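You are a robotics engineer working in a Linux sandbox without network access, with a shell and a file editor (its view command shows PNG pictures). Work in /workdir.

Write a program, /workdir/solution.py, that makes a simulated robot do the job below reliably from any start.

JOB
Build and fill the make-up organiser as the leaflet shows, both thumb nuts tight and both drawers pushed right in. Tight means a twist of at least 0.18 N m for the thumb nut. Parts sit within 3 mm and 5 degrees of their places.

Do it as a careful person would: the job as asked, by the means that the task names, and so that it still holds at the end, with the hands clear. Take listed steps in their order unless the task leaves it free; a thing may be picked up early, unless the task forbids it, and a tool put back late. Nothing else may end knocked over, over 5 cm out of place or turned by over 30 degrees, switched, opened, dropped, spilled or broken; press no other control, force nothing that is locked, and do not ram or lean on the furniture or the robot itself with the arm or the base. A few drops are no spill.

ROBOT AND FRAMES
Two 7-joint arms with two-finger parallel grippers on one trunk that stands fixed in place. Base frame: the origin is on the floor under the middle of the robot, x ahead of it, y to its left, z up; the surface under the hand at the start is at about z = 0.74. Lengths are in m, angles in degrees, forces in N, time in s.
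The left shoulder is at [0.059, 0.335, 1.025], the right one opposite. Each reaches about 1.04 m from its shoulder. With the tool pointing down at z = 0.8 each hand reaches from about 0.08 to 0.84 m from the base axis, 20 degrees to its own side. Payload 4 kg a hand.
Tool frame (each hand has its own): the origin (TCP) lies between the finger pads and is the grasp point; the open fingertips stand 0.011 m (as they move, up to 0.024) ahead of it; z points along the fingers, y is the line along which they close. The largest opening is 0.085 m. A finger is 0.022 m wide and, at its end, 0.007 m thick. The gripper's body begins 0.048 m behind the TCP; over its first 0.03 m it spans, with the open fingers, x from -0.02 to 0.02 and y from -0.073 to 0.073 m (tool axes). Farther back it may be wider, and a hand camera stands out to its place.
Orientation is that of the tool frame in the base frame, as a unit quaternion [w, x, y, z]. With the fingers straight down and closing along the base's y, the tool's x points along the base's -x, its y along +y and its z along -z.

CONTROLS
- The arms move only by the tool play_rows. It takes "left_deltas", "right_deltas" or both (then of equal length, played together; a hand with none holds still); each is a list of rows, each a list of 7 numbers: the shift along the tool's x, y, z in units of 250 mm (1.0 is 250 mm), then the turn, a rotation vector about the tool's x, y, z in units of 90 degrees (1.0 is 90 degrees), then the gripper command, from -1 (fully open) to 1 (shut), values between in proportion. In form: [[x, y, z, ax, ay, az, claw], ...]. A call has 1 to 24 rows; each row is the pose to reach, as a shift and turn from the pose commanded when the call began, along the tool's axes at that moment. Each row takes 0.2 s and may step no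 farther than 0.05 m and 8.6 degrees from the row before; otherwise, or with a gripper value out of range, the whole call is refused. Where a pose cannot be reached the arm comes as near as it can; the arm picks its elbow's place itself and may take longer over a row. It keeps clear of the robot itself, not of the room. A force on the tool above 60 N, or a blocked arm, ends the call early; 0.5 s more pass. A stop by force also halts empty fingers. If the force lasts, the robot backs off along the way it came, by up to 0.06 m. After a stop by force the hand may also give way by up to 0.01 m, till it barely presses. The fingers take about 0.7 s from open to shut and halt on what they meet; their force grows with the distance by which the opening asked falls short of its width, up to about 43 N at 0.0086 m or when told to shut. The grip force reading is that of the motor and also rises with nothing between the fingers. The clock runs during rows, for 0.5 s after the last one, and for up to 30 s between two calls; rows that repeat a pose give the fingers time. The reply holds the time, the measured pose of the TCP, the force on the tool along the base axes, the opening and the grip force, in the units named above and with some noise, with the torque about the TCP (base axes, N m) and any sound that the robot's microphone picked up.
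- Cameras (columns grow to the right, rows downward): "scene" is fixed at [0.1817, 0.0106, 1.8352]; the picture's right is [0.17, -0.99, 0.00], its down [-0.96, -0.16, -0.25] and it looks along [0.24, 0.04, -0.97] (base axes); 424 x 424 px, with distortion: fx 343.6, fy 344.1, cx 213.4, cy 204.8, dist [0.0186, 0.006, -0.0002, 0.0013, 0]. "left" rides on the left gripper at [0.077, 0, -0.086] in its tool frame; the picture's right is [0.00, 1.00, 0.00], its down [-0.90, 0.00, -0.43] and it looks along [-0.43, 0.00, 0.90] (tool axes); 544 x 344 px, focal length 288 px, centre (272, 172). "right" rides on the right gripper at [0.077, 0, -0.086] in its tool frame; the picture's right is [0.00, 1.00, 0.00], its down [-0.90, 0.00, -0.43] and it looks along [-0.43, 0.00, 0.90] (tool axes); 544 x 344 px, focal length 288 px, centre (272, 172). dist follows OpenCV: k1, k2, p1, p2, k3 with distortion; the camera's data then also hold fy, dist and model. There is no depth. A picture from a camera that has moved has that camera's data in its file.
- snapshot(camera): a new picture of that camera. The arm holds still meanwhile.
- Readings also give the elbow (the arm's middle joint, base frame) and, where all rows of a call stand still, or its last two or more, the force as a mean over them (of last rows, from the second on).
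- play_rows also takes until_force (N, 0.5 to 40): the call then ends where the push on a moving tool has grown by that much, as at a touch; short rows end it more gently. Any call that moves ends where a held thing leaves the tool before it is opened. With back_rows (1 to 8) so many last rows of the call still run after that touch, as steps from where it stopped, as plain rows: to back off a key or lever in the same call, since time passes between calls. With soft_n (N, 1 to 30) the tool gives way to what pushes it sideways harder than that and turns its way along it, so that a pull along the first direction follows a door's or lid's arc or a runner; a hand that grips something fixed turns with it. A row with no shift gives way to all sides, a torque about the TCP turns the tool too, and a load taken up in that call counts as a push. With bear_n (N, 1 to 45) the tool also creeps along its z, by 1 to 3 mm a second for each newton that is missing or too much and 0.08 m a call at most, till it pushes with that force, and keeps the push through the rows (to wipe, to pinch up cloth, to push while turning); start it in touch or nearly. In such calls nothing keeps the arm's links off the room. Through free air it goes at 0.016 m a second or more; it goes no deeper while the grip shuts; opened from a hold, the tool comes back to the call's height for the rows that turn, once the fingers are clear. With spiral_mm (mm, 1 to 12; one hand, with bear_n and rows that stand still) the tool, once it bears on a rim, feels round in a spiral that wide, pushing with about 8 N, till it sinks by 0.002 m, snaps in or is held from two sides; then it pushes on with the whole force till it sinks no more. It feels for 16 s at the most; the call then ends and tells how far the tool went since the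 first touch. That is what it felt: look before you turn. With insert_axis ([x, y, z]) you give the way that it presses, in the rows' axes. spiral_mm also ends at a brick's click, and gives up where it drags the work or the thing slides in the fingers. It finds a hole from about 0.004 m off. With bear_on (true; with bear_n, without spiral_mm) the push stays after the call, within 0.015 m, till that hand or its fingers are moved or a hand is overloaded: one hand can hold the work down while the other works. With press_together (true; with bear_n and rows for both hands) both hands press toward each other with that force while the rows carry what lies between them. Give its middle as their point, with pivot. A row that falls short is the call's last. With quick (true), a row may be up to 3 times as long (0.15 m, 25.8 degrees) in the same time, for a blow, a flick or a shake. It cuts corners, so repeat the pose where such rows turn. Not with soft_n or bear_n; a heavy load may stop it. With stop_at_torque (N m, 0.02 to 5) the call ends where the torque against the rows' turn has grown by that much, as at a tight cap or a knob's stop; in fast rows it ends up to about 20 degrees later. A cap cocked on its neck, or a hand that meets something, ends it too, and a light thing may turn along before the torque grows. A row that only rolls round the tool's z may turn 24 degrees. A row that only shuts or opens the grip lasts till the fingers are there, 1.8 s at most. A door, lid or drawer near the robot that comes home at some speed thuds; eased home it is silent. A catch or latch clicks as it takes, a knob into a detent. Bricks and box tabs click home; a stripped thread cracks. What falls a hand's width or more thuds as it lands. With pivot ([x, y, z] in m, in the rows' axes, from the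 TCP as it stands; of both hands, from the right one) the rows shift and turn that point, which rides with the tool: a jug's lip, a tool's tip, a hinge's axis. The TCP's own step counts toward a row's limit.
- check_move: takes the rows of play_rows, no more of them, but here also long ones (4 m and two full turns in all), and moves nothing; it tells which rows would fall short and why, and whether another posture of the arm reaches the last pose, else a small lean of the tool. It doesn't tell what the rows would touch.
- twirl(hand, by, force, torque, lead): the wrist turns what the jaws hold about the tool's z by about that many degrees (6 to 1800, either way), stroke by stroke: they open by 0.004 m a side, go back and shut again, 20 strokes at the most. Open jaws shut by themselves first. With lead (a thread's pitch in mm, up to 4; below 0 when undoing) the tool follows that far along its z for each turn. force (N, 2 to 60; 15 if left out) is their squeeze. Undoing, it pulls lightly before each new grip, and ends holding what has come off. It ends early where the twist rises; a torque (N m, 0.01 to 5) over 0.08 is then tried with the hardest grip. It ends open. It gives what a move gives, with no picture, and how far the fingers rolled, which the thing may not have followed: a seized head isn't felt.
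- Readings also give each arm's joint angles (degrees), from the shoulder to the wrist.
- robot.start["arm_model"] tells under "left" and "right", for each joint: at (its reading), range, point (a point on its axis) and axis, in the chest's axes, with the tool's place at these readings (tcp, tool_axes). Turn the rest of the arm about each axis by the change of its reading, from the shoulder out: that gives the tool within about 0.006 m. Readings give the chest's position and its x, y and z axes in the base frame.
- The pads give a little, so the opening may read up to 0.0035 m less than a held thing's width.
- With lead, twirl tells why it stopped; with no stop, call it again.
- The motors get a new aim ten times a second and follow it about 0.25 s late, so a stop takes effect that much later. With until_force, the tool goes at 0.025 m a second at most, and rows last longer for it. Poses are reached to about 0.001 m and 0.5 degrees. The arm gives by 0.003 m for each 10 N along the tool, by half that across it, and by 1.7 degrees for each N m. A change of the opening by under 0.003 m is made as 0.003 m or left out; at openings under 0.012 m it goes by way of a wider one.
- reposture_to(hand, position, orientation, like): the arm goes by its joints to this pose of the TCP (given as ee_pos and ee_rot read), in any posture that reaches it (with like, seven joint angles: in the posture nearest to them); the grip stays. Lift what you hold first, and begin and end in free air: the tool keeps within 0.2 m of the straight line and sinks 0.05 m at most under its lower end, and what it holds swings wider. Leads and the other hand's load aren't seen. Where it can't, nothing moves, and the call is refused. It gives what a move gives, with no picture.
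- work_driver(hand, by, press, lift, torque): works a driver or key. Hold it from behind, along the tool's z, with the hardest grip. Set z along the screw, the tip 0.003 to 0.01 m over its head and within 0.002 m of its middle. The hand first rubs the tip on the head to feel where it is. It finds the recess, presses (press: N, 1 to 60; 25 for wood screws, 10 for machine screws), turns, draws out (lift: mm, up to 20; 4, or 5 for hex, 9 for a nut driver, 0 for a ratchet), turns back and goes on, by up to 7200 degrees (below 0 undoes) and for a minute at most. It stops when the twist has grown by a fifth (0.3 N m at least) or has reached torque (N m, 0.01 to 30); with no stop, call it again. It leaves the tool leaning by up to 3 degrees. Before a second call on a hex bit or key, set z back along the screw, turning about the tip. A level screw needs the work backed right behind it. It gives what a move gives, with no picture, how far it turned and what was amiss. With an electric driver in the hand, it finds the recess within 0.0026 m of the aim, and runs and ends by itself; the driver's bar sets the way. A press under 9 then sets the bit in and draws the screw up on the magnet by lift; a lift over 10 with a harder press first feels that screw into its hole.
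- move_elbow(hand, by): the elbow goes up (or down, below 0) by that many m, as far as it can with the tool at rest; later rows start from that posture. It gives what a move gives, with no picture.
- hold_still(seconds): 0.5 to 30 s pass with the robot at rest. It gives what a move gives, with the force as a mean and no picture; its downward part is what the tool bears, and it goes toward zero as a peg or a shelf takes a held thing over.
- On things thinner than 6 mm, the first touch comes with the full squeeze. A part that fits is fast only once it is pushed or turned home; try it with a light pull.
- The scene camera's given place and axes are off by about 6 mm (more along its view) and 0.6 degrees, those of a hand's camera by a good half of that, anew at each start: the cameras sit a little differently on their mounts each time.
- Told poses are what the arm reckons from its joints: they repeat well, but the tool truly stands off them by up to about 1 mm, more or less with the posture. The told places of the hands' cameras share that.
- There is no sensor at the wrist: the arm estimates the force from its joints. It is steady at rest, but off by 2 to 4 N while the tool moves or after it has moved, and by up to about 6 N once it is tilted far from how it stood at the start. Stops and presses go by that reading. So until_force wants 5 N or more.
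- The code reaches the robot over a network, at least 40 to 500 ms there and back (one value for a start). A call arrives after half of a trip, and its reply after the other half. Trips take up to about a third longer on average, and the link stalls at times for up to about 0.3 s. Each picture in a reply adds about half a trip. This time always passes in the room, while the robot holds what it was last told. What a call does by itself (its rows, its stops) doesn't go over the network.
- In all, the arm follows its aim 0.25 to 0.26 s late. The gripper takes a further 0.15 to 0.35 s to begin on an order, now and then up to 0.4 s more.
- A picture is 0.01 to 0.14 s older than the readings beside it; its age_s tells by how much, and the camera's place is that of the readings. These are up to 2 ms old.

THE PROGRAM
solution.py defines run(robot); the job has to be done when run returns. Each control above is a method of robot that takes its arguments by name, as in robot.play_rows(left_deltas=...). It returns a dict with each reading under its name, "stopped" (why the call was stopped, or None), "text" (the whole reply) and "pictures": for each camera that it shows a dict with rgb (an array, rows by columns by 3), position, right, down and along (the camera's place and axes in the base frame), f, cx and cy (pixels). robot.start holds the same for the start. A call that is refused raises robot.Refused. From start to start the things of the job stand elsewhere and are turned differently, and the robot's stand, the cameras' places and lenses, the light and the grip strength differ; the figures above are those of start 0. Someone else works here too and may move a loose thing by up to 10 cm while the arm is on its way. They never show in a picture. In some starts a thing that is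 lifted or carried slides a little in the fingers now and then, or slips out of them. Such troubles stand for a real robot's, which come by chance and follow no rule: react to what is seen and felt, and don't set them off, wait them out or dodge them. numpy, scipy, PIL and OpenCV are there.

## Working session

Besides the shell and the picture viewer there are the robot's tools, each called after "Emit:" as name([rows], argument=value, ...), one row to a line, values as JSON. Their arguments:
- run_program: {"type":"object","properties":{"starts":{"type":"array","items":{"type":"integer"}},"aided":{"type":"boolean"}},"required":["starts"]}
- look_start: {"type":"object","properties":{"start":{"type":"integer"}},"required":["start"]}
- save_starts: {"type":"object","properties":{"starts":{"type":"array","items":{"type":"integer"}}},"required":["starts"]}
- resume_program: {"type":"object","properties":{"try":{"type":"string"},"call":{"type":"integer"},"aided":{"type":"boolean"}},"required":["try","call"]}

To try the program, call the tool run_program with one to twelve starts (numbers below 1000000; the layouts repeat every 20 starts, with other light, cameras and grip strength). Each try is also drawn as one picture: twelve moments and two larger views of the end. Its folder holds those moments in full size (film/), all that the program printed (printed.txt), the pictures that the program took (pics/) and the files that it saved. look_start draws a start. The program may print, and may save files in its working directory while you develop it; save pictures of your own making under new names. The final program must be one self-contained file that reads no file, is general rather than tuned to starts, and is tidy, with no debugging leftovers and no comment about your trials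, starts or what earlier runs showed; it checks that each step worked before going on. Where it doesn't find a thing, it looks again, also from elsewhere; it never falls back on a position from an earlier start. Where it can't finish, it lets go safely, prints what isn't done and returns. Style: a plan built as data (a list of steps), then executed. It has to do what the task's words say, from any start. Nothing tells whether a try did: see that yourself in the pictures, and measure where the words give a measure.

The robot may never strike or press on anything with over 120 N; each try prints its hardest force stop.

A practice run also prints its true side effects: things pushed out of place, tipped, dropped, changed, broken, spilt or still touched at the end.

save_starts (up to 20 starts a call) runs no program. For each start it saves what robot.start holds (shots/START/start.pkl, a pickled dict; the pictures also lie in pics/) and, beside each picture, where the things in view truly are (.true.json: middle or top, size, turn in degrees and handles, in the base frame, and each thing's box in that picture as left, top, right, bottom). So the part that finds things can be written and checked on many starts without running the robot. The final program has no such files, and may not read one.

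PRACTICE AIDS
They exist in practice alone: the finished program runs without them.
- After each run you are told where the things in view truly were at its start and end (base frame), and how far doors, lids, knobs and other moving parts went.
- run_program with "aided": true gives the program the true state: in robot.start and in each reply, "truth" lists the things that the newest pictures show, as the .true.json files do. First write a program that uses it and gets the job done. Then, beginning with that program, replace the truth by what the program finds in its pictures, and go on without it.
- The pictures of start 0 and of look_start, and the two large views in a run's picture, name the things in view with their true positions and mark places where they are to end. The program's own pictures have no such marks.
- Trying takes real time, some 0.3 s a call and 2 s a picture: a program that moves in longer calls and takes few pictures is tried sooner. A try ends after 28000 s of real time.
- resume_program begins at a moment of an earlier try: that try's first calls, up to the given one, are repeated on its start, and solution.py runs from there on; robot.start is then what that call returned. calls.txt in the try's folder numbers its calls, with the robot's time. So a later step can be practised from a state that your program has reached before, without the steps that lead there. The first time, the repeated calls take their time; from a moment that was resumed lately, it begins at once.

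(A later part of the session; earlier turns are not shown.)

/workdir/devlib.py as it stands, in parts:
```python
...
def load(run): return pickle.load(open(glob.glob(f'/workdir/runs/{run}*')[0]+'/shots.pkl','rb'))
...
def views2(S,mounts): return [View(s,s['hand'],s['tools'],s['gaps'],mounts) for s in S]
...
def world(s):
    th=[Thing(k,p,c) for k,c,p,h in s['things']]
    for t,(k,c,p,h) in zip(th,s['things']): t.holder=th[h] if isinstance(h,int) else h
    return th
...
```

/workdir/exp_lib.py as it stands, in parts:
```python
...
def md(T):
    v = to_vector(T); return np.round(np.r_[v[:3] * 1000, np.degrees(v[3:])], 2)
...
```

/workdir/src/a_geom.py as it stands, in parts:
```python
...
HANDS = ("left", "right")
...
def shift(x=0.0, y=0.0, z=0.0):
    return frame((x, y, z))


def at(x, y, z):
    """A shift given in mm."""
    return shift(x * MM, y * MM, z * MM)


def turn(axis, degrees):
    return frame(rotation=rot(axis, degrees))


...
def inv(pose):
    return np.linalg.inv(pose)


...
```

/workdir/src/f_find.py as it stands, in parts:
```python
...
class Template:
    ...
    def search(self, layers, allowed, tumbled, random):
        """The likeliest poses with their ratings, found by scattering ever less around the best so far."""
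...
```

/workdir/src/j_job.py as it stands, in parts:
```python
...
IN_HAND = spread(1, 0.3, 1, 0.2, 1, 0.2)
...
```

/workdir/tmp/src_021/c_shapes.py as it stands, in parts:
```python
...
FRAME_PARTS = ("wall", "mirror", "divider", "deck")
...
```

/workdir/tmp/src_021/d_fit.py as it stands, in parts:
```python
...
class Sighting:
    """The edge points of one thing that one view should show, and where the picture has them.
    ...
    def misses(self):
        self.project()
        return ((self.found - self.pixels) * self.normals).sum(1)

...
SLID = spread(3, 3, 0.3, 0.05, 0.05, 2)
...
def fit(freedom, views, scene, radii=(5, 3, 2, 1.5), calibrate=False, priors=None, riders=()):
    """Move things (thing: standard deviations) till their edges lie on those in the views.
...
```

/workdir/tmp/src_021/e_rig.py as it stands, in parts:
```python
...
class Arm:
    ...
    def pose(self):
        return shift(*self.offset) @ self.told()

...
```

View /workdir/tmp/m.png

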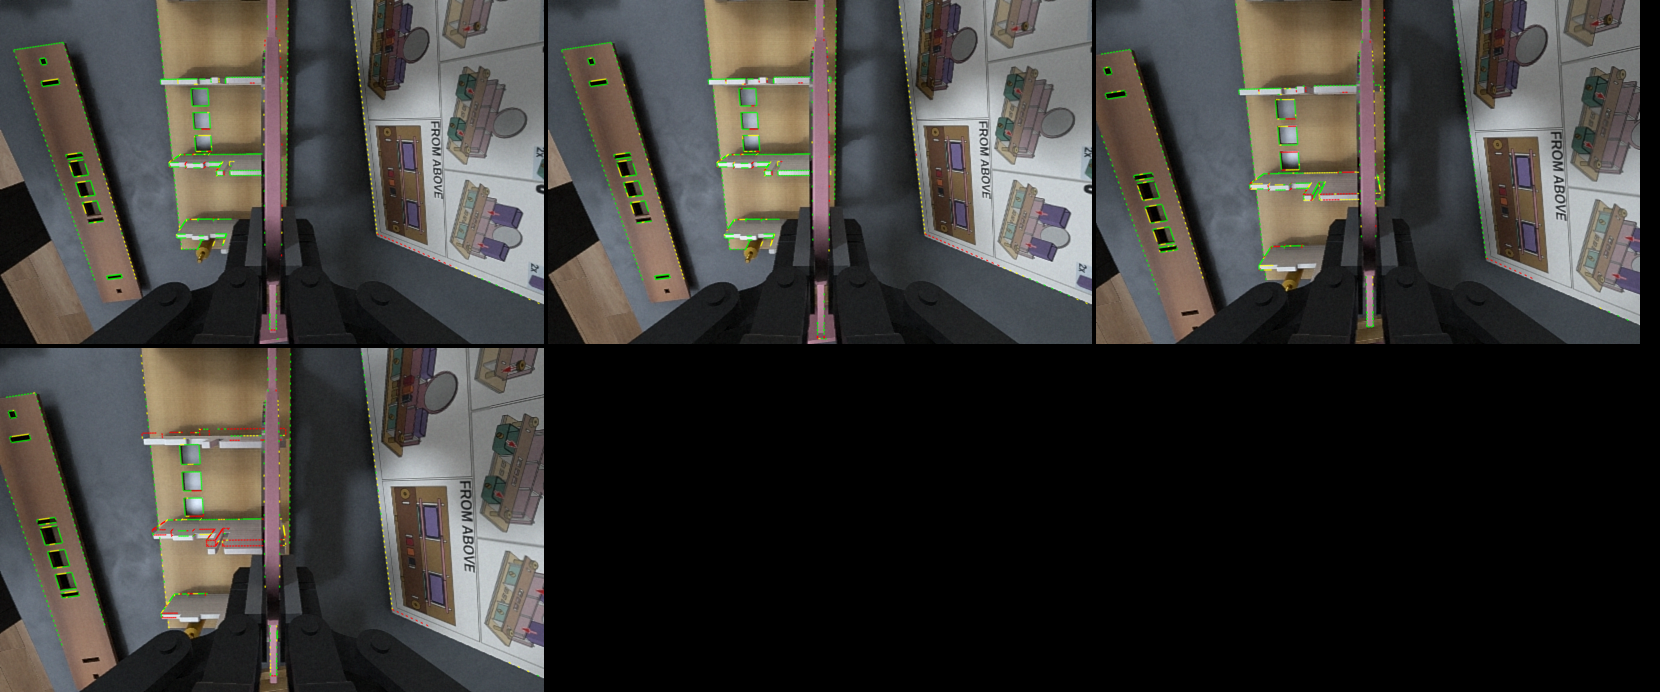

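```bash
cd /workdir && sed -n '1,200p' runs/022_start39/calls.txt | sed -n '195,200p' ; awk 'NR>=203 && NR<=230' runs/022_start39/calls.txt | cut -c1-170; python vw.py 022_start39 206:mirror:2 218:mirror:2 224:mirror:2 231:mirror:2 && echo ok
```

```text
195 330.3 s play_rows
196 332.7 s play_rows
197 333.8 s hold_still
198 334.0 s snapshot
199 335.5 s play_rows
200 336.8 s play_rows
203 342.7 s play_rows
204 347.3 s play_rows
205 348.4 s hold_still
206 348.5 s snapshot
207 348.7 s snapshot
208 351.4 s hold_still
209 351.6 s snapshot
210 351.7 s snapshot
211 354.0 s play_rows
212 355.1 s hold_still
213 355.2 s snapshot
214 355.4 s snapshot
215 359.4 s play_rows
216 376.5 s play_rows
217 377.6 s hold_still
218 377.7 s snapshot
219 377.9 s snapshot
220 382.8 s play_rows
221 400.0 s play_rows
222 400.9 s play_rows
223 402.0 s hold_still
224 402.2 s snapshot
225 402.3 s snapshot
226 404.5 s play_rows
227 421.8 s play_rows
228 422.6 s play_rows
229 423.4 s play_rows
230 424.5 s hold_still
ok
```

View /workdir/tmp/m.png

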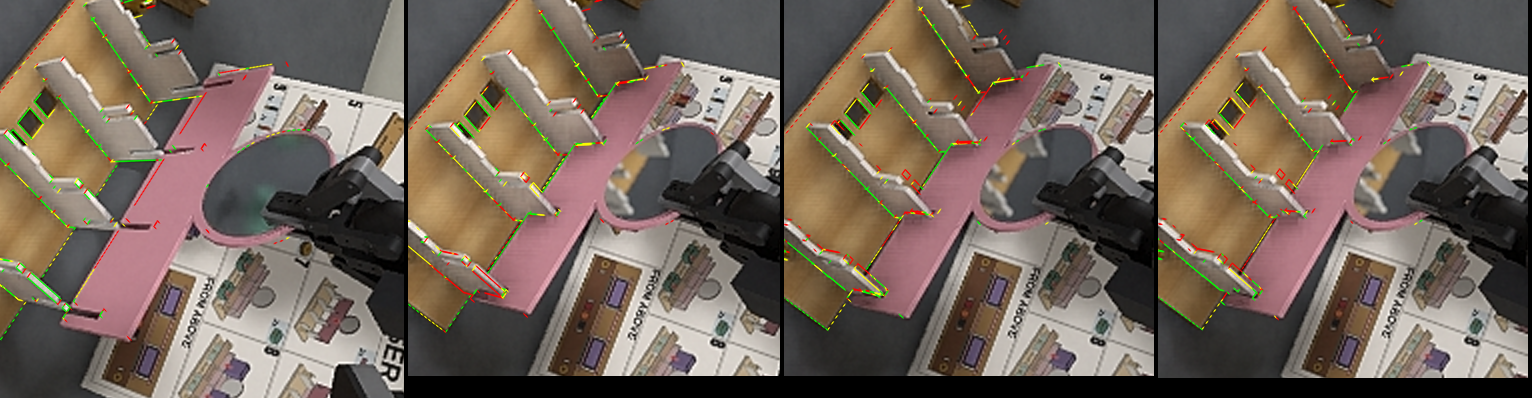

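```bash
cd /workdir && python vw.py 022_start39 209:mirror:3:40 213:mirror:3:40 218:mirror:3:40 && echo ok
```

```text
ok
```

View /workdir/tmp/m.png

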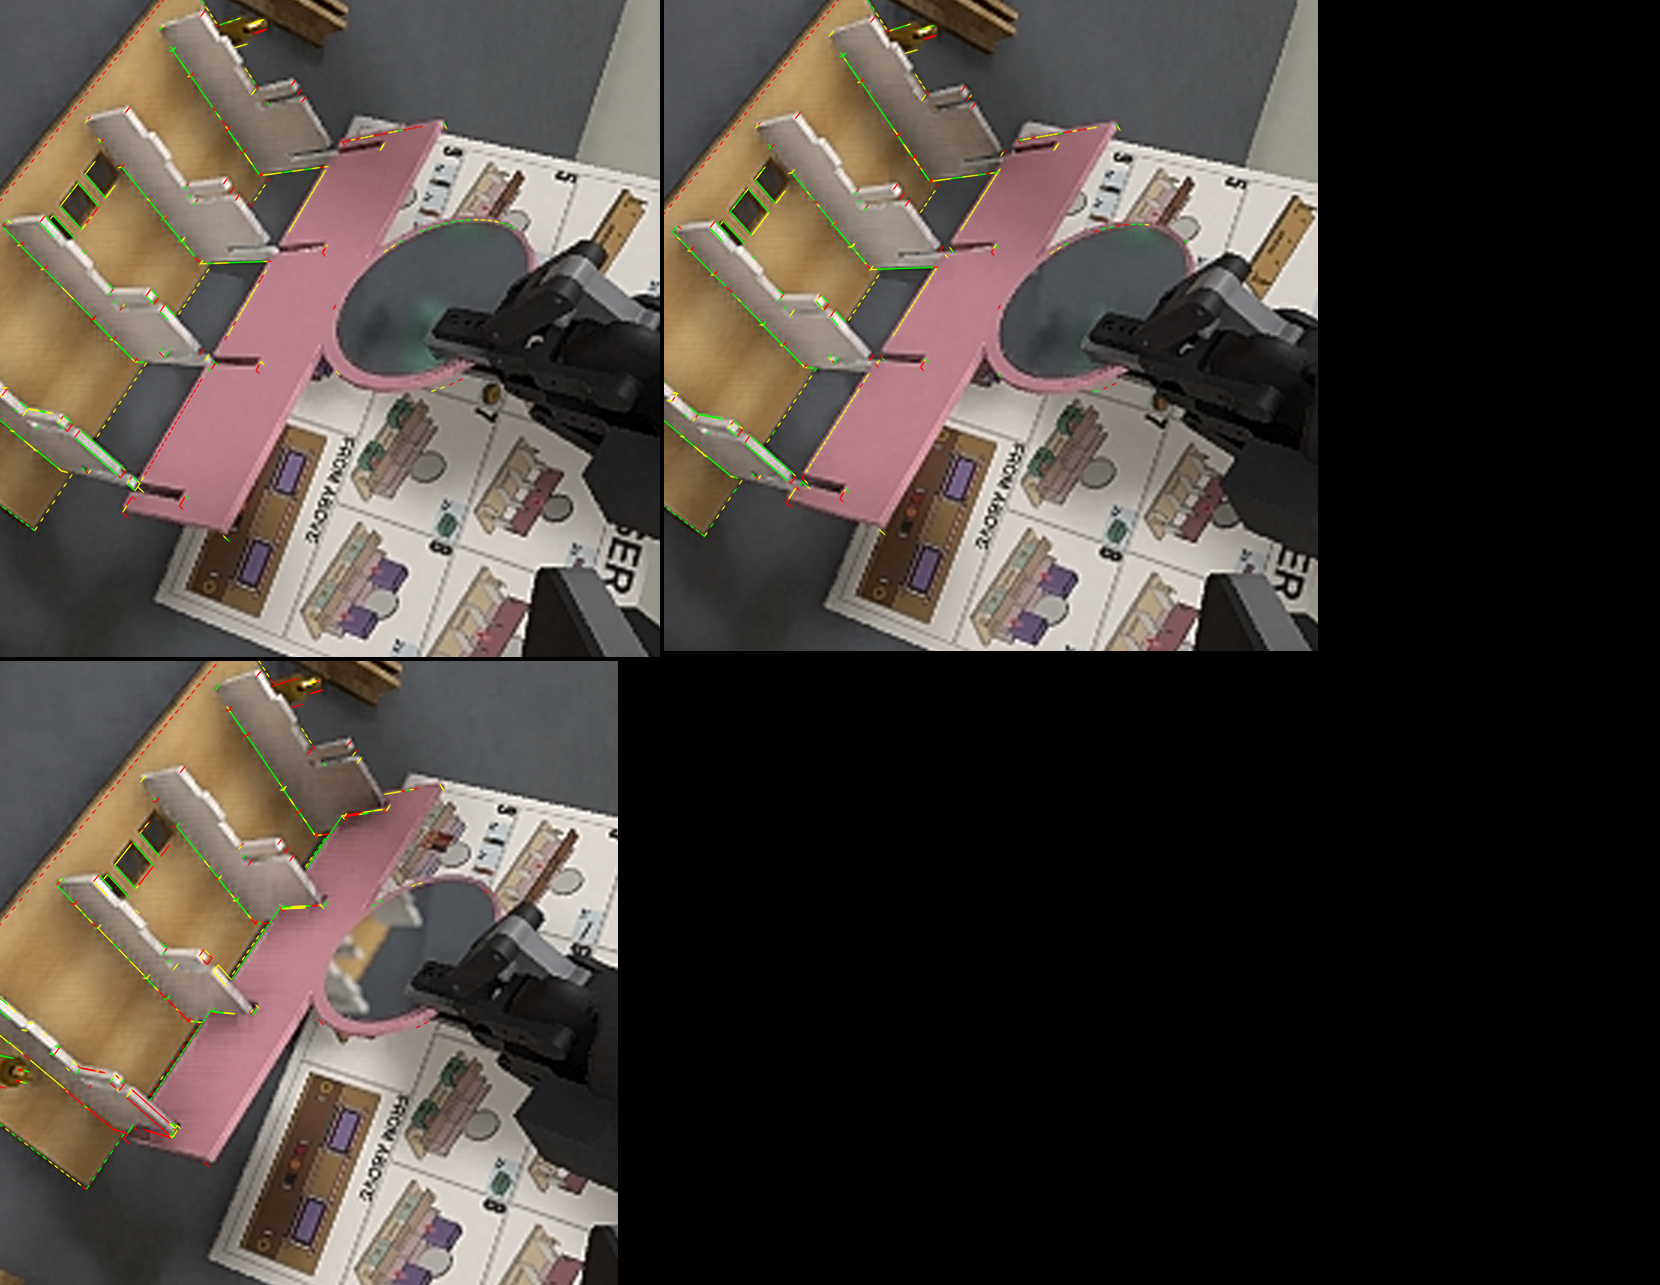

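```bash
cd /workdir && cat devlib.py && cat src/d_fit.py
```

```text
import glob,pickle,sys,time
from PIL import Image
for f in sorted(glob.glob('/workdir/src/*.py')): exec(compile(open(f).read(),f,'exec'),globals())
np.set_printoptions(precision=3,suppress=True,linewidth=180)
def quat_R(q): return Rotation.from_quat([q[1],q[2],q[3],q[0]]).as_matrix()
def load(run): return pickle.load(open(glob.glob(f'/workdir/runs/{run}*')[0]+'/shots.pkl','rb'))
def camT(p):
    return frame(p['position'],Rotation.from_matrix(np.array([p['right'],p['down'],p['along']]).T).as_matrix())
def toolT(r,h): return frame(r[h+'_ee_pos'],quat_R(r[h+'_ee_rot']))
def told_mounts(S):
    M={}
    for h in HANDS:
        v=[to_vector(inv(CAMERA_MOUNT)@inv(toolT(s['read'],h))@camT(s)) for s in S if s['hand']==h]
        if v: M[h]=CAMERA_MOUNT@from_vector(np.mean(v,0))
    return M
def mkviews(S,M,mounts):
    V=[]
    for s in S:
        h=s['hand']
        if h+'_ee_pos' in s['read']:
            tools={k:toolT(s['read'],k) for k in HANDS}; gaps={k:s['read'][k+'_finger_gap'] for k in HANDS}
        else:
            tools={k:shift(0,0,3) for k in HANDS}; gaps={k:0.085 for k in HANDS}
        tools[h]=camT(s)@inv(M[h]); V.append(View(s,h,tools,gaps,mounts))
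    return V
def mmdeg(T): v=to_vector(T); return np.r_[v[:3]*1000,np.degrees(v[3:])]
def draw(view,things,scene=(),z=3,crop=True,found=True):
    im=cv2.resize(view.rgb.astype(np.uint8),None,fx=z,fy=z,interpolation=cv2.INTER_CUBIC); allp=[]
    for t in things:
        s=Sighting(t,view,list(scene)+[o for o in things if o not in scene])
        if not len(s.points): continue
        s.search(2); m=s.misses(); allp.append(s.pixels)
        for p,a,e,st in zip(s.pixels,s.along,m,s.strength):
            c=(0,255,0) if st>0 and abs(e)<0.5 else (255,255,0) if st>0 and abs(e)<1 else (255,0,0)
            p0=((p-a*0.7+.5)*z-.5)*16;p1=((p+a*0.7+.5)*z-.5)*16
            cv2.line(im,tuple(int(x) for x in p0),tuple(int(x) for x in p1),c,1,cv2.LINE_AA,4)
    if crop and allp:
        P=np.vstack(allp); lo=np.maximum(P.min(0)-15,0).astype(int)*z; hi=(P.max(0)+15).astype(int)*z
        im=im[lo[1]:hi[1],lo[0]:hi[0]]
    return im[::-1,::-1]
def sheet_out(ims,out='/workdir/tmp/m.png',W=1700):
    x=y=0;rh=0;pos=[]
    for i in ims:
        if x+i.shape[1]>W and x>0: x=0;y+=rh+4;rh=0
        pos.append((x,y));x+=i.shape[1]+4;rh=max(rh,i.shape[0])
    C=Image.new('RGB',(W,y+rh))
    for i,p in zip(ims,pos): C.paste(Image.fromarray(np.ascontiguousarray(i)),p)
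    C.save(out)
def views2(S,mounts): return [View(s,s['hand'],s['tools'],s['gaps'],mounts) for s in S]
def per_line(thing,views,scene=(),radius=2,only=None,minn=8):
    acc={}
    for v in views:
        s=Sighting(thing,v,list(scene))
        if not len(s.points): continue
        s.search(radius); m=s.misses(); J=s.slopes(s.relative)[:,:3]
        for g,j,e,st in zip(s.groups,J,m,s.strength):
            if st>0.5: acc.setdefault(g,[]).append(np.r_[j*MM,e])
    out={}
    for g in sorted(acc):
        a=np.array(acc[g])
        if len(a)<minn: continue
        w=np.ones(len(a))
        for k in range(8):
            x=np.linalg.solve((a[:,:3]*w[:,None]).T@a[:,:3]+np.eye(3)*0.02*len(a),(a[:,:3]*w[:,None]).T@a[:,3]); r=a[:,3]-a[:,:3]@x; w=1/(1+(r/0.5)**2)
        ln=thing.shape.lines[g%1000-1] if g<2000 and g%1000-1<len(thing.shape.lines) else g
        out[g]=(ln,x,len(a),np.median(np.abs(r)))
    return out
def report(out):
    for g,(ln,x,n,r) in out.items():
        print(g,(str(np.round(ln[0],1))+str(np.round(ln[1],1))).replace(' ',',').replace(',,',',').replace(',,',',') if not np.isscalar(ln) else '',np.round(x,2),n,'%.2f'%r)
def survey(n):
    d=f'/workdir/runs/{"009" if n<10 else "010"}_start{n}'
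    S=pickle.load(open(d+'/shots.pkl','rb')); T=pickle.load(open(d+'/truth.pkl','rb'))
    return views2(S,{h:CAMERA_MOUNT.copy() for h in HANDS}),T
KIND={'organiser base':'base','stepped wall panel':'wall','mirror panel':'mirror','slotted divider':'divider','deck board':'deck','small drawer':'drawer','brush cup':'cup','lipstick':'lipstick','thumb nut':'nut'}
def truth_things(T):
    out=[]
    for t in T:
        k=KIND[t['name']]; x,y,_=t['centre']; z={'base':.756,'wall':.755,'mirror':.748,'divider':.748,'deck':.751}.get(k,.74)
        P=flat(x,y-.0012,z,t['yaw'])@shift(0,{'wall':-.001,'drawer':.0075}.get(k,0))
        if not any(o.kind==k and apart(o.pose,P)[0]<.004 for o in out): out.append(Thing(k,P))
    return out
def md(T): return np.round(mmdeg(T),2)
def world(s):
    th=[Thing(k,p,c) for k,c,p,h in s['things']]
    for t,(k,c,p,h) in zip(th,s['things']): t.holder=th[h] if isinstance(h,int) else h
    return th
def log(*a): pass


# ---------------------------------------------------------------- fitting parts to pictures

class View:
    """A hand camera's picture, with the poses and openings of both hands when it was taken."""

    def __init__(self, picture, hand, tools, gaps, mounts):
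        self.hand, self.tools, self.gaps, self.mounts = hand, tools, gaps, mounts
        self.rgb = np.asarray(picture["rgb"], np.float32)
        self.smooth = cv2.GaussianBlur(self.rgb, (0, 0), 0.7)
        self.focal = picture["f"]
        self.centre = np.array([picture["cx"], picture["cy"]]) - 0.5
        self.size = np.array(self.rgb.shape[1::-1])
        self.error = np.eye(4)
        self.grippers = {name: gripper_shape(round(gaps[name] / MM)) for name in HANDS}

    def camera(self, thing=None):
        """The camera's pose; the arm's own error doesn't count for what this hand holds."""
        riding = thing is not None and thing.holder == self.hand
        return self.tools[self.hand] @ (np.eye(4) if riding else self.error) @ self.mounts[self.hand]

    def pixels(self, local):
        return self.focal * local[..., :2] / np.maximum(local[..., 2:], 1e-4) + self.centre

    def project(self, points):
        return self.pixels(apply(inv(self.camera()), points))

    def inside(self, pixels, margin=3):
        return ((pixels >= margin) & (pixels < self.size - 1 - margin)).all(-1)

    def blockers(self, things, seen):
        """What may stand between the camera and the thing `seen`: shapes, their poses and how much to grow them."""
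        return ([(thing.shape, thing.placed(self.tools), -0.0002 if thing is seen else 0.0004) for thing in things]
                + [(self.grippers[name], self.tools[name], 0.0008 if name == self.hand else 0.004) for name in HANDS])


def hidden(points, eye, blockers):
    """Which of the points lie behind one of the blockers."""
    behind = np.zeros(len(points), bool)
    for shape, pose, grow in blockers:
        back = inv(pose)
        start = apply(back, points)
        ray = apply(back, eye) - start
        ray[np.abs(ray) < 1e-9] = 1e-9
        near = ~behind & crosses(start, ray, shape.bounds, grow)
        if near.any():
            behind[near] = crosses(start[near], ray[near], shape.boxes, grow)
    return behind


def crosses(start, ray, boxes, grow):
    """Whether each ray meets any of the boxes between its start and nine tenths of its length."""
    first = (boxes[None, :, :, 0] - grow - start[:, None]) / ray[:, None]
    second = (boxes[None, :, :, 1] + grow - start[:, None]) / ray[:, None]
    enter, leave = np.minimum(first, second).max(2), np.maximum(first, second).min(2)
    return ((leave > np.maximum(enter, 0.008)) & (enter < 0.9)).any(1)


def sample(image, pixels):
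    shape = pixels.shape[:-1]
    flatted = pixels.reshape(-1, 2).astype(np.float32)
    padded = np.vstack([flatted, np.zeros((-len(flatted) % 256 + 256, 2), np.float32)]).reshape(-1, 256, 2)
    values = cv2.remap(image, padded, None, cv2.INTER_LINEAR, borderMode=cv2.BORDER_REPLICATE)
    return values.reshape(-1, *image.shape[2:])[:len(flatted)].reshape(*shape, *image.shape[2:])


class Sighting:
    """The edge points of one thing that one view should show, and where the picture has them.

    Its grain is how many pixels an edge may be off: more than one where the camera is very near.
    """

    def __init__(self, thing, view, scene):
        self.thing, self.view = thing, view
        pose, camera = thing.placed(view.tools), view.camera(thing)
        self.points, self.tangents, self.groups = thing.shape.edges(apply(inv(pose), camera[:3, 3]))
        self.project()
        self.keep(view.inside(self.pixels, 4) & (self.local[:, 2] > 0.03) & (self.stretch > 0.25))
        scene = [thing] + [other for other in scene if other is not thing]
        self.keep(~hidden(apply(pose, self.points), camera[:3, 3], view.blockers(scene, thing)))
        self.keep(~self.crowded())
        self.grain = max(1.0, 0.15 / np.median(np.r_[self.local[:, 2], 1.0]))

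    def keep(self, mask):
        self.points, self.tangents, self.groups = self.points[mask], self.tangents[mask], self.groups[mask]
        self.project()

    def project(self):
        view = self.view
        self.relative = inv(view.camera(self.thing)) @ self.thing.placed(view.tools)
        self.local = apply(self.relative, self.points)
        self.pixels = view.pixels(self.local)
        along = view.pixels(self.local + 1e-4 * self.tangents @ self.relative[:3, :3].T) - self.pixels
        self.stretch = np.linalg.norm(along, axis=1) * self.local[:, 2] / view.focal / 1e-4
        self.along = unit(along)
        self.normals = self.along[:, ::-1] * (1, -1)

    def spacing(self, other):
        """How many pixels each point of another sighting lies across from each of these, where they run side by side."""
        step = other.pixels[None] - self.pixels[:, None]
        beside = np.abs(np.einsum("ijk,ik->ij", step, self.along)) < (7 if other is self else 10)
        parallel = np.abs(self.along @ other.along.T) > 0.95
        return np.where(beside & parallel, np.abs(np.einsum("ijk,ik->ij", step, self.normals)), np.inf)

    def crowded(self):
        """Points with another edge so close beside them that the two blur into one; an outline outshines a crease."""
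        across, outline = self.spacing(self), self.groups >= OUTLINE
        return ((across > 0.35) & (across < 2.6) & (self.groups[:, None] != self.groups) & (outline[:, None] <= outline)).any(1)

    def search(self, radius):
        """Look along each point's normal for the likeliest edge within `radius` pixels."""
        offsets = np.arange(-radius - 1, radius + 1.01, 0.5)
        grid = (self.pixels[:, None, None] + offsets[None, :, None, None] * self.normals[:, None, None]
                + np.array([-1.0, 0, 1.0])[None, None, :, None] * self.along[:, None, None])
        profile = sample(self.view.smooth, grid).mean(2)
        contrast = (np.linalg.norm(profile[:, 2:] - profile[:, :-2], axis=2)
                    / np.sqrt(np.linalg.norm(profile[:, 1:-1], axis=2) + 40))
        middle, before, after = contrast[:, 1:-1], contrast[:, :-2], contrast[:, 2:]
        peaks = (middle >= before) & (middle > after) & (middle > 0.3)
        merit = peaks * np.sqrt(middle) * np.exp(-0.5 * (offsets[2:-2] / (0.7 * radius)) ** 2)
        best = (np.arange(len(merit)), merit.argmax(1))
        bend = np.minimum(before[best] + after[best] - 2 * middle[best], -1e-6)
        found = offsets[2:-2][best[1]] + 0.25 * (before[best] - after[best]) / bend
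        self.strength = np.where(peaks[best], np.minimum(middle[best] / 1.2, 1.0), 0.0)
        self.found = self.pixels + np.where(peaks[best], found, 0)[:, None] * self.normals

    def misses(self):
        self.project()
        return ((self.found - self.pixels) * self.normals).sum(1)

    def swelling(self):
        """How each point's picture moves along its normal if the part is a little larger than its model."""
        return ((self.pixels - self.pixels.mean(0)) * self.normals).sum(1) * 0.0004 / self.thing.shape.radius

    def slopes(self, origin):
        """How each point's picture moves along its normal with a twist in the frame `origin` (camera axes)."""
        depth = self.local[:, 2]
        gradient = self.view.focal / depth[:, None] * np.c_[self.normals, -(self.normals * self.local[:, :2]).sum(1) / depth]
        gradient, points = gradient @ origin[:3, :3], apply(inv(origin), self.local)
        return np.hstack([gradient, np.cross(points, gradient)])


def spread(x, y, z, about_x, about_y, about_z):
    """Standard deviations of a pose, given in mm and degrees."""
    return np.r_[np.array([x, y, z]) * MM, np.radians([about_x, about_y, about_z])]


STANDING = spread(20, 20, 0.03, 0.01, 0.01, 20)
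SLID = spread(3, 3, 0.3, 0.05, 0.05, 2)
JOLTED = spread(1.5, 1.5, 3, 1.5, 1.5, 1.5)
TUMBLED = spread(5, 5, 5, 5, 5, 5)
ARM_ERROR = spread(0.3, 0.3, 0.3, 0.04, 0.04, 0.04)
MOUNT_ERROR = spread(3, 3, 3, 0.4, 0.4, 0.4)


def fit(freedom, views, scene, radii=(5, 3, 2, 1.5), calibrate=False, priors=None, riders=()):
    """Move things (thing: standard deviations) till their edges lie on those in the views.

    The edges of `riders` count for the things that hold them. The last view is taken as true, the
    others may be off by the arm's error. With `calibrate` the cameras' mounts move too. A held
    thing's edges don't count where those of another could be taken for them. Gives for each thing
    the share of its edge points that were found.
    """
    things = list(freedom)
    watched = things + [rider for rider in riders if rider not in freedom]
    hands = sorted({view.hand for view in views}) if calibrate else []
    mounts = views[0].mounts
    for view in views:
        view.error = np.eye(4)
    loose = views if calibrate else views[:-1]
    blocks = things + loose + hands
    pivots = {thing: thing.pivot() for thing in things}
    origins = {thing: (priors or {}).get(thing, thing.pose) for thing in things}
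    arm_errors = [ARM_ERROR * (1 if calibrate or view.hand == views[-1].hand else 4) for view in loose]
    stiffness = np.concatenate([freedom[thing] for thing in things] + arm_errors + [MOUNT_ERROR] * len(hands)) ** -2.0
    for radius in radii:
        sightings = [Sighting(thing, view, scene) for thing in watched for view in views]
        for held, other in product(sightings, sightings):
            if held.view is other.view and held.thing.holder in HANDS and other.thing is not held.thing:
                held.keep(~(held.spacing(other) < radius + 1).any(1))
        sightings = [sighting for sighting in sightings if len(sighting.points)]
        for sighting in sightings:
            sighting.search(max(radius, round(3 * sighting.grain) / 2))
        for scale in radius * np.array([1.0, 0.6, 0.4, 0.3]):
            errors = [inv(pivots[thing]) @ thing.pose @ inv(origins[thing]) @ pivots[thing] for thing in things]
            errors += [view.error for view in loose] + [inv(CAMERA_MOUNT) @ mounts[hand] for hand in hands]
            normal = np.diag(stiffness)
            pull = -stiffness * np.concatenate([to_vector(error) for error in errors])
            for sighting in sightings:
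                thing, view, misses = sighting.thing, sighting.view, sighting.misses()
                columns = {}
                for mover in (thing, thing.holder):
                    if mover in freedom:
                        pivot = mover.placed(view.tools) @ inv(mover.pose) @ pivots[mover]
                        columns[blocks.index(mover)] = sighting.slopes(inv(view.camera(thing)) @ pivot)
                if view in loose and thing.holder != view.hand:
                    columns[blocks.index(view)] = -sighting.slopes(inv(mounts[view.hand]))
                if calibrate:
                    columns[blocks.index(view.hand)] = -sighting.slopes(np.eye(4))
                weights = sighting.strength / (1 + (misses / max(scale, 0.45 * sighting.grain)) ** 2) ** 2
                weights /= 0.3 ** 2 + 0.12 ** 2 * np.bincount(sighting.groups, weights)[sighting.groups]
                slopes = np.hstack(list(columns.values()))
                index = np.concatenate([np.arange(6 * block, 6 * block + 6) for block in columns])
                swelling = sighting.swelling()
                weighted = slopes.T * weights
                weighted -= np.outer(weighted @ swelling, weights * swelling) / (weights @ swelling ** 2 + 1)
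                normal[np.ix_(index, index)] += weighted @ slopes
                pull[index] += weighted @ misses
            for block, step in zip(blocks, np.linalg.solve(normal, pull).reshape(-1, 6)):
                if isinstance(block, Thing):
                    block.pose = pivots[block] @ from_vector(step) @ inv(pivots[block]) @ block.pose
                elif isinstance(block, View):
                    block.error = block.error @ from_vector(step)
                else:
                    mounts[block] = mounts[block] @ from_vector(step)
    shares = {}
    for thing in things:
        own = [s for s in sightings if s.thing is thing or s.thing.holder is thing and s.thing not in freedom]
        hits = np.concatenate([(np.abs(s.misses()) < s.grain) & (s.strength > 0) for s in own] + [np.zeros(0)])
        shares[thing] = hits.sum() / max(len(hits), 15)
    return shares


def best_fit(thing, poses, freedom, views, scene, radii=(4, 3, 2, 1.5), riders=()):
    """Fit a thing from each of these poses and keep the best outcome; the first has a head start. Gives its share."""
    outcomes = []
    for thing.pose in poses:
        share = fit({thing: freedom}, views, scene, radii, riders=riders)[thing]
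        outcomes.append((share + 0.06 * (not outcomes), share, thing.pose))
    _, share, thing.pose = max(outcomes, key=lambda outcome: outcome[0])
    return share


def nearby(pose):
    """A pose and those a wall's thickness beside it, from which a fit may settle on other edges."""
    return [pose @ at(x, y, 0) for x, y in product((0, -2.4, 2.4), repeat=2)]


def edge_share(thing, pose, views, scene, radius):
    """How well the views have edges within `radius` pixels of those of a thing at this pose."""
    thing.pose, hits = pose, [np.zeros(0)]
    for view in views:
        sighting = Sighting(thing, view, scene)
        if len(sighting.points):
            sighting.search(radius)
            hits.append(sighting.strength * np.exp(-(sighting.misses() / radius) ** 2))
    return np.concatenate(hits).sum() / max(sum(map(len, hits)), 15)


def in_sight(thing, views, scene):
    """Whether the views should show enough of a thing to judge its pose."""
    return sum(len(Sighting(thing, view, scene).points) for view in views) >= 24


def seems_gone(thing, view, scene):
    """Whether a view should show a thing plainly but has few of its edges."""
    sighting = Sighting(thing, view, scene)
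    if len(sighting.points) < 0.3 * len(thing.shape.points) or sighting.local[:, 2].mean() > 0.55:
        return False
    sighting.search(2.5)
    return (sighting.strength > 0).mean() < 0.25
```

```bash
cd /workdir && cat exp_lib.py | head -70; cat > t41.py <<'EOF'
from devlib import *
run=sys.argv[1]; S=load(run)
for c in map(int,sys.argv[2:]):
    ss=[s for s in S if c-1<=s['call']<=c]; s=ss[-1]
    th=world(s); V=views2(ss,s['mounts']); base=th[0]
    t=next(t for t in th if t.holder in HANDS)
    riders=[r for r in th if r.holder is base and r.kind in FRAME_PARTS]
    fit({base:SLID},V,th,(4,3,2,1.5),riders=riders); b0=base.pose; p0=t.pose
    print(c,[v.hand for v in V],t.kind,t.holder)
    pad=shift(z=.012); out=[]
    for x,z,a in product((-3,0,3),(0,3,6,9,12),(-4,-2,0,2)):
        st=pad@at(x,0,z)@turn('y',a)@inv(pad)@p0; t.pose=st; base.pose=b0
        sh=fit({t:IN_HAND,base:SLID},V,th,(4,3,2,1.5),priors={t:st},riders=riders)[t]
        per=[]
        for v in V:
            g=Sighting(t,v,th); g.search(1.5); per+= [int(((np.abs(g.misses())<g.grain)&(g.strength>0)).sum()),len(g.points)]
        out.append((sh,md(t.pose@inv(p0)),per))
    out.sort(key=lambda o:-o[0])
    for o in out[:4]+out[20::12]: print('  ',round(o[0],2),o[1],o[2])
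EOF
OMP_NUM_THREADS=1 python t41.py 022_start39 210 214
```

```text
import pickle, time, zlib, base64, traceback
np.set_printoptions(suppress=True, linewidth=200, precision=2)
DEV = dict(calls=0, shots=[], job=None, log=[], t0=time.time(), states={})
def log(*a):
    line = ' '.join(str(x) for x in a); DEV['log'].append(line)
    with open('log.txt', 'a') as f: f.write('%d| %s\n' % (DEV['calls'], line))
def md(T):
    v = to_vector(T); return np.round(np.r_[v[:3] * 1000, np.degrees(v[3:])], 2)
def called(rig, control, arguments):
    DEV['calls'] += 1; r = rig.readings
    notes = [l for l in r['text'].split('\n') if l.strip() and not l.startswith(('left_', 'right_', 'chest', 'clock', 'left joints', 'right joints'))]
    h = arguments.get('hand') or ('left' if 'left_deltas' in arguments else 'right' if 'right_deltas' in arguments else None)
    with open('calls.log', 'a') as f:
        f.write('%d %.1f %s %s %s' % (DEV['calls'], r['clock'], control, h, {k: (len(v) if 'deltas' in k else v) for k, v in arguments.items() if k not in ('hand', 'position', 'orientation', 'like')}))
        if h: f.write(' p%s F%s M%s g%s/%s q%s' % (np.round(np.array(r[h + '_ee_pos']) * 1000, 1).tolist(), r[h + '_ft_force'], r[h + '_wrist_torque'], r[h + '_finger_gap'], r[h + '_finger_force'], [round(q) for q in r[h + '_joint angles']]))
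        f.write(' %s %s\n' % (r['stopped'] or '', notes or ''))
    if notes and not all('touch' in n or 'commanded pose lies' in n for n in notes): log('   note', control, h, r['stopped'], notes)
def frozen(things):
    return [(t.kind, t.colour, t.pose.copy(), things.index(t.holder) if isinstance(t.holder, Thing) else t.holder) for t in things]
def pictured(views):
    for v in views:
        DEV['calls'] += 1
        DEV['shots'].append(dict(rgb=v.rgb.astype(np.uint8), f=v.focal, cx=v.centre[0] + .5, cy=v.centre[1] + .5, hand=v.hand, tools=v.tools, gaps=v.gaps, call=DEV['calls'], mounts=dict(v.mounts), things=frozen(DEV['job'].things) if DEV['job'] else [], tag=''))
def checkpoint(job, tag):
    DEV['states'][DEV['calls']] = dict(tag=tag, things=frozen(job.things), mounts=dict(job.rig.mounts), arms={h: (a.offset, a.aim, a.claw) for h, a in job.rig.arms.items()}, model=DEV['model'], extra=job.memory())
    log('== checkpoint', tag, 'clock', job.rig.readings['clock'], 'real %.0f' % (time.time() - DEV['t0']))
def save():
    pickle.dump(DEV['shots'], open('shots.pkl', 'wb')); pickle.dump(DEV['states'], open('states.pkl', 'wb'))
210 ['right', 'left'] mirror left
   0.94 [-1.12 -0.08  3.01 -0.02 -2.59  0.04] [114, 127, 60, 66]
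   0.94 [-2.35 -0.14  4.55 -0.01 -2.12 -0.03] [113, 128, 66, 66]
   0.93 [-0.21 -0.08  3.54 -0.06 -2.74  0.06] [108, 121, 57, 64]
   0.93 [-1.17 -0.09  3.48 -0.05 -2.51  0.04] [112, 127, 60, 66]
   0.9 [ 0.3  -0.09  4.09 -0.12 -2.91  0.08] [107, 120, 59, 63]
   0.89 [-3.09 -0.07  1.78  0.14 -2.34 -0.04] [114, 129, 61, 65]
   0.88 [-2.88 -0.09  2.02  0.12 -2.41 -0.04] [108, 126, 63, 66]
   0.75 [ 3.54 -0.02  4.5   0.06 -2.33  0.  ] [84, 119, 56, 63]
214 ['right', 'left'] mirror left
   0.94 [-1.15 -0.01  2.31 -0.12  0.72  0.01] [106, 121, 66, 66]
   0.92 [-0.48 -0.01  2.08 -0.13  0.45  0.01] [109, 122, 63, 66]
   0.92 [ 0.43 -0.04  2.54 -0.25  0.28  0.06] [107, 121, 63, 66]
   0.91 [ 0.32  0.    1.1  -0.1   0.23  0.02] [107, 121, 55, 64]
   0.89 [ 0.31  0.02  0.58 -0.05  0.08  0.02] [107, 122, 58, 66]
   0.88 [ 0.23  0.03  0.13 -0.02  0.08  0.01] [109, 122, 58, 66]
   0.74 [-1.43 -0.08  2.82 -0.09 -0.58 -0.04] [84, 122, 62, 69]
   0.65 [-1.34 -0.11  4.35 -0.1  -0.71 -0.05] [66, 122, 63, 70]
```

```bash
cd /workdir && awk '$1>=199 && $1<=236' runs/022_start39/calls.log | grep -v snapshot | cut -c1-420; cat src/e_rig.py
```

```text
199 335.5 play_rows left {'left_deltas': 1} p[509.2, -152.2, 909.5] F[1.5, 0.4, -0.9] M[-0.16, 0.16, 0.03] g0.0049/17.2 q[56, 49, 14, 57, -4, 68, -43]  
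200 336.8 play_rows left {'left_deltas': 3} p[509.8, -151.5, 939.7] F[1.6, -0.5, -2.6] M[-0.04, 0.13, -0.07] g0.0049/18.0 q[56, 48, 14, 53, -4, 72, -43]  
201 337.9 hold_still None {'seconds': 0.5}  
203 342.7 play_rows left {'left_deltas': 19} p[658.2, 108.5, 1008.1] F[0.7, 0.7, -1.4] M[-0.27, 0.18, 0.07] g0.0049/17.9 q[31, 53, 24, 32, -9, 98, -95]  
204 347.3 play_rows right {'right_deltas': 19} p[437.0, -48.8, 1130.1] F[1.4, -2.1, -3.0] M[0.43, -0.21, 0.34] g0.0851/0.0 q[24, -5, 2, 114, -42, 35, 133]  
205 348.4 hold_still None {'seconds': 0.5}  
208 351.4 hold_still None {'seconds': 0.5}  
211 354.0 play_rows left {'left_deltas': 4, 'until_force': 5} p[658.5, 108.7, 999.5] F[1.3, -0.4, -1.2] M[-0.08, 0.27, 0.15] g0.0049/17.7 q[33, 53, 25, 33, -8, 97, -96]  
212 355.1 hold_still None {'seconds': 0.5}  
215 359.4 play_rows left {'left_deltas': 13, 'until_force': 5} p[658.5, 109.8, 965.4] F[-0.1, -1.5, 1.3] M[0.27, 0.08, 0.15] g0.0049/17.7 q[34, 54, 25, 40, -7, 90, -96]  
216 376.5 play_rows left {'left_deltas': 3, 'bear_n': 8, 'insert_axis': [-0.21539689972166215, -0.0035691052343838187, 0.9765200648609934], 'spiral_mm': 2} p[656.9, 109.4, 964.9] F[1.6, -2.0, 6.0] M[0.35, 0.34, 0.22] g0.0052/17.9 q[34, 52, 25, 42, -7, 89, -96]  ['the left tool went since the first touch: [-0.0017, -0.0001, -0.0008]']
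217 377.6 hold_still None {'seconds': 0.5}  
220 382.8 play_rows left {'left_deltas': 14, 'until_force': 5} p[658.0, 106.3, 964.7] F[1.7, -0.1, -0.5] M[-0.01, 0.42, 0.05] g0.0049/18.0 q[34, 54, 25, 39, -7, 91, -97] stopped in row 5 (left hand): the force on the tool changed by as much as was asked; the commanded pose now lies on the row's line, as far along as the tool got ["stopped in row 5 (left hand): the force on the tool changed by as much as was asked; th
221 400.0 play_rows left {'left_deltas': 3, 'bear_n': 8, 'insert_axis': [-0.21649570177343763, -0.002041770214776223, 0.9762814360050164], 'spiral_mm': 2} p[658.2, 106.6, 960.3] F[1.3, 2.9, 7.2] M[-0.01, 0.12, 0.22] g0.0052/17.9 q[34, 54, 25, 40, -7, 90, -96]  ['the left tool went since the first touch: [-0.0004, 0.0004, -0.0043]']
222 400.9 play_rows left {'left_deltas': 1} p[658.0, 106.6, 960.4] F[1.5, 3.4, 2.5] M[0.03, 0.06, 0.11] g0.0052/18.0 q[34, 54, 25, 40, -7, 90, -96]  
223 402.0 hold_still None {'seconds': 0.5}  
226 404.5 play_rows left {'left_deltas': 12, 'until_force': 5} p[658.7, 107.4, 960.3] F[1.7, 1.9, 0.0] M[-0.21, 0.11, 0.06] g0.0049/18.1 q[33, 54, 24, 39, -7, 91, -96] stopped in row 4 (left hand): the force on the tool changed by as much as was asked; the commanded pose now lies on the row's line, as far along as the tool got ["stopped in row 4 (left hand): the force on the tool changed by as much as was asked; the 
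227 421.8 play_rows left {'left_deltas': 3, 'bear_n': 8, 'insert_axis': [-0.2117823683282007, 0.002163002855683535, 0.9773144580348457], 'spiral_mm': 2} p[657.4, 107.2, 959.7] F[3.3, 1.4, 5.8] M[0.22, 0.21, -0.13] g0.0052/17.5 q[34, 54, 25, 40, -7, 90, -97]  ['the left tool went since the first touch: [-0.0013, 0.0, -0.0005]']
228 422.6 play_rows left {'left_deltas': 1} p[657.5, 107.4, 959.7] F[3.5, 3.4, 1.8] M[-0.03, 0.24, 0.05] g0.0049/18.0 q[34, 54, 24, 40, -7, 90, -97]  
229 423.4 play_rows left {'left_deltas': 1} p[656.5, 107.3, 960.0] F[4.0, 2.9, -3.2] M[0.0, 0.19, -0.08] g0.0052/17.6 q[34, 54, 24, 40, -7, 90, -97]  
230 424.5 hold_still None {'seconds': 0.5}  
233 427.1 play_rows left {'left_deltas': 12, 'until_force': 5} p[659.3, 106.0, 960.3] F[2.0, 1.8, -1.4] M[-0.41, 0.12, -0.06] g0.0052/17.9 q[33, 55, 24, 37, -7, 93, -97] stopped in row 5 (left hand): the force on the tool changed by as much as was asked; the commanded pose now lies on the row's line, as far along as the tool got ["stopped in row 5 (left hand): the force on the tool changed by as much as was asked; th
234 444.3 play_rows left {'left_deltas': 3, 'bear_n': 8, 'insert_axis': [-0.22461087177927494, 0.013698273809404707, 0.9743522533320261], 'spiral_mm': 2} p[657.9, 106.8, 959.2] F[2.7, 0.3, 5.3] M[0.27, 0.04, -0.32] g0.0052/18.4 q[34, 55, 25, 38, -7, 92, -98]  ['the left tool went since the first touch: [-0.0014, 0.0002, -0.0007]']
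235 445.2 play_rows left {'left_deltas': 1} p[657.8, 107.0, 959.2] F[2.1, 0.9, 1.6] M[0.27, -0.11, -0.14] g0.0052/17.8 q[34, 55, 25, 38, -7, 92, -98]  
236 446.0 play_rows left {'left_deltas': 1} p[657.1, 106.8, 959.6] F[2.3, 0.8, -3.4] M[0.28, -0.17, -0.21] g0.0052/17.9 q[34, 55, 25, 38, -7, 92, -98]  


# ---------------------------------------------------------------- moving the robot

SHORT = "it fell short"
LANDING = spread(0.35, 0.35, 0.35, 0.2, 0.2, 0.2)
AIM_DRIFT = spread(0.1, 0.1, 0.1, 0.03, 0.03, 0.03)


class Trouble(Exception):
    """A step didn't go as it should."""


class Rig:
    """The robot's newest readings, its arms and the calibration of the hand cameras."""

    def __init__(self, robot):
        self.robot = robot
        self.readings = robot.start
        self.mounts = {hand: CAMERA_MOUNT.copy() for hand in HANDS}
        self.arms = {hand: Arm(self, hand) for hand in HANDS}

    def call(self, control, **arguments):
        try:
            self.readings = getattr(self.robot, control)(**arguments)
        except self.robot.Refused as refusal:
            raise Trouble(f"{control} was refused: {refusal}")
        called(self, control, arguments)  #dbg
        return self.readings

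    def tools(self):
        return {hand: arm.pose() for hand, arm in self.arms.items()}

    def gaps(self):
        return {hand: arm.gap() for hand, arm in self.arms.items()}

    def look(self, *hands):
        """Pictures of these hands' cameras, once the arms are at rest."""
        self.call("hold_still", seconds=0.5)
        pictures = {hand: self.robot.snapshot(camera=hand)["pictures"][hand] for hand in hands}
        tools = self.tools()
        for hand, picture in pictures.items():
            axes = Rotation.from_matrix(np.array([picture["right"], picture["down"], picture["along"]]).T)
            tools[hand] = frame(picture["position"], axes.as_matrix()) @ inv(CAMERA_MOUNT)
            self.arms[hand].note_pictured(tools[hand])
        views = [View(pictures[hand], hand, tools, self.gaps(), self.mounts) for hand in hands]
        pictured(views)  #dbg
        return views


class Arm:
    """One arm. Poses are those of the TCP, in the frame in which its camera's places are told.

    Rows count from the pose last commanded, which the robot doesn't tell. `aim` is an estimate of it,
    and `doubt` its covariance; each landing in free air improves it.
    """

    def __init__(self, rig, hand):
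        self.rig, self.hand = rig, hand
        self.offset = np.zeros(3)
        self.claw = -1.0
        self.aim_anew()

    def reading(self, name):
        return self.rig.readings[f"{self.hand}_{name}"]

    def told(self):
        w, x, y, z = self.reading("ee_rot")
        return frame(self.reading("ee_pos"), Rotation.from_quat([x, y, z, w]).as_matrix())

    def pose(self):
        return shift(*self.offset) @ self.told()

    def aimed(self):
        return shift(*self.offset) @ self.aim

    def gap(self):
        return self.reading("finger_gap")

    def wound_up(self):
        """Whether the upper arm has rolled so far that the shoulder may run into its stop."""
        return abs(self.reading("joint angles")[2]) > 95

    def note_pictured(self, tool):
        self.offset = tool[:3, 3] - self.told()[:3, 3]

    def aim_anew(self):
        self.aim, self.doubt = self.told(), np.diag(spread(2, 2, 2, 0.5, 0.5, 0.5) ** 2)

    def aim_at(self, pose):
        back = inv(pose) @ self.aim
        carry = np.kron(np.eye(2), back[:3, :3])
        carry[:3, 3:] = np.cross(back[:3, 3], back[:3, :3].T).T
        self.aim, self.doubt = pose, carry @ self.doubt @ carry.T + np.diag(AIM_DRIFT ** 2)

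    def note_landed(self):
        gain = self.doubt @ inv(self.doubt + np.diag(LANDING ** 2))
        self.aim = self.aim @ from_vector(gain @ to_vector(inv(self.aim) @ self.told()))
        self.doubt = self.doubt - gain @ self.doubt

    def play(self, poses, free=True, **options):
        """Play poses as rows; `free` says that the last one is in free air. Gives why it was stopped, if it was."""
        while len(poses):
            rows, poses = shift(*-self.offset) @ np.array(poses[:20]), poses[20:]
            steps = [to_vector(inv(self.aim) @ pose) for pose in rows]
            deltas = [[float(value) for value in (*step[:3] / 0.25, *step[3:] / (np.pi / 2), self.claw)] for step in steps]
            stopped = self.rig.call("play_rows", **{self.hand + "_deltas": deltas}, **options)["stopped"]
            self.aim_at(rows[-1])
            distance, angle = apart(self.aim, self.told())
            if stopped or free and (distance > 0.004 or angle > 2):
                if not stopped: log("   short", self.hand, md(inv(self.aim) @ self.told()), self.reading("joint angles"))  #dbg
                self.aim_anew()
                return stopped or SHORT
        if free:
            self.note_landed()
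        return None

    def follow(self, poses):
        """Play poses through free air. Tells whether the arm got to the last one."""
        stopped = self.play(poses)
        if stopped not in (None, SHORT):
            raise Trouble(f"the {self.hand} arm was stopped: {stopped}")
        return stopped is None

    def go(self, target, pace=0.04):
        if not any(self.follow(between(self.aimed(), target, pace)) for _ in range(3)):
            raise Trouble(f"the {self.hand} arm didn't get where it should")

    def feel(self, target, force=5, pace=0.003):
        """Go straight to a pose, or till the push has grown by `force`. Tells whether something was met."""
        return self.play(between(self.aimed(), target, pace), free=False, until_force=force) is not None

    def bear(self, direction, force, **options):
        """Push along a direction (base axes) with this force; the tool stays where that takes it."""
        axis = [float(value) for value in direction @ self.aim[:3, :3]]
        self.play([self.aimed()] * 3, free=False, bear_n=force, insert_axis=axis, **options)
        self.aim_anew()

    def twirl(self, degrees, **options):
        """Turn what the jaws hold, stroke by stroke. Gives why it stopped, if it did."""
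        stopped = self.rig.call("twirl", hand=self.hand, by=degrees, **options)["stopped"]
        self.claw = 1 - 2 * self.gap() / OPENING
        self.aim_anew()
        return stopped

    def raise_elbow(self):
        self.rig.call("move_elbow", hand=self.hand, by=0.3)
        self.aim_anew()

    def swing(self, target, joints):
        """Go to a pose by the joints, ending in the posture nearest to `joints`."""
        told = shift(*-self.offset) @ target
        x, y, z, w = Rotation.from_matrix(told[:3, :3]).as_quat()
        stopped = self.rig.call("reposture_to", hand=self.hand, position=told[:3, 3].tolist(),
                                orientation=[float(w), float(x), float(y), float(z)], like=joints)["stopped"]
        self.aim_anew()
        if stopped:
            raise Trouble(f"the {self.hand} arm didn't get where it should: {stopped}")

    def jaws(self, gap):
        claw = float(np.clip(1 - 2 * gap / OPENING, -1, 1))
        if claw != self.claw:
            self.claw = claw
            self.play([self.aimed()], free=False)
```

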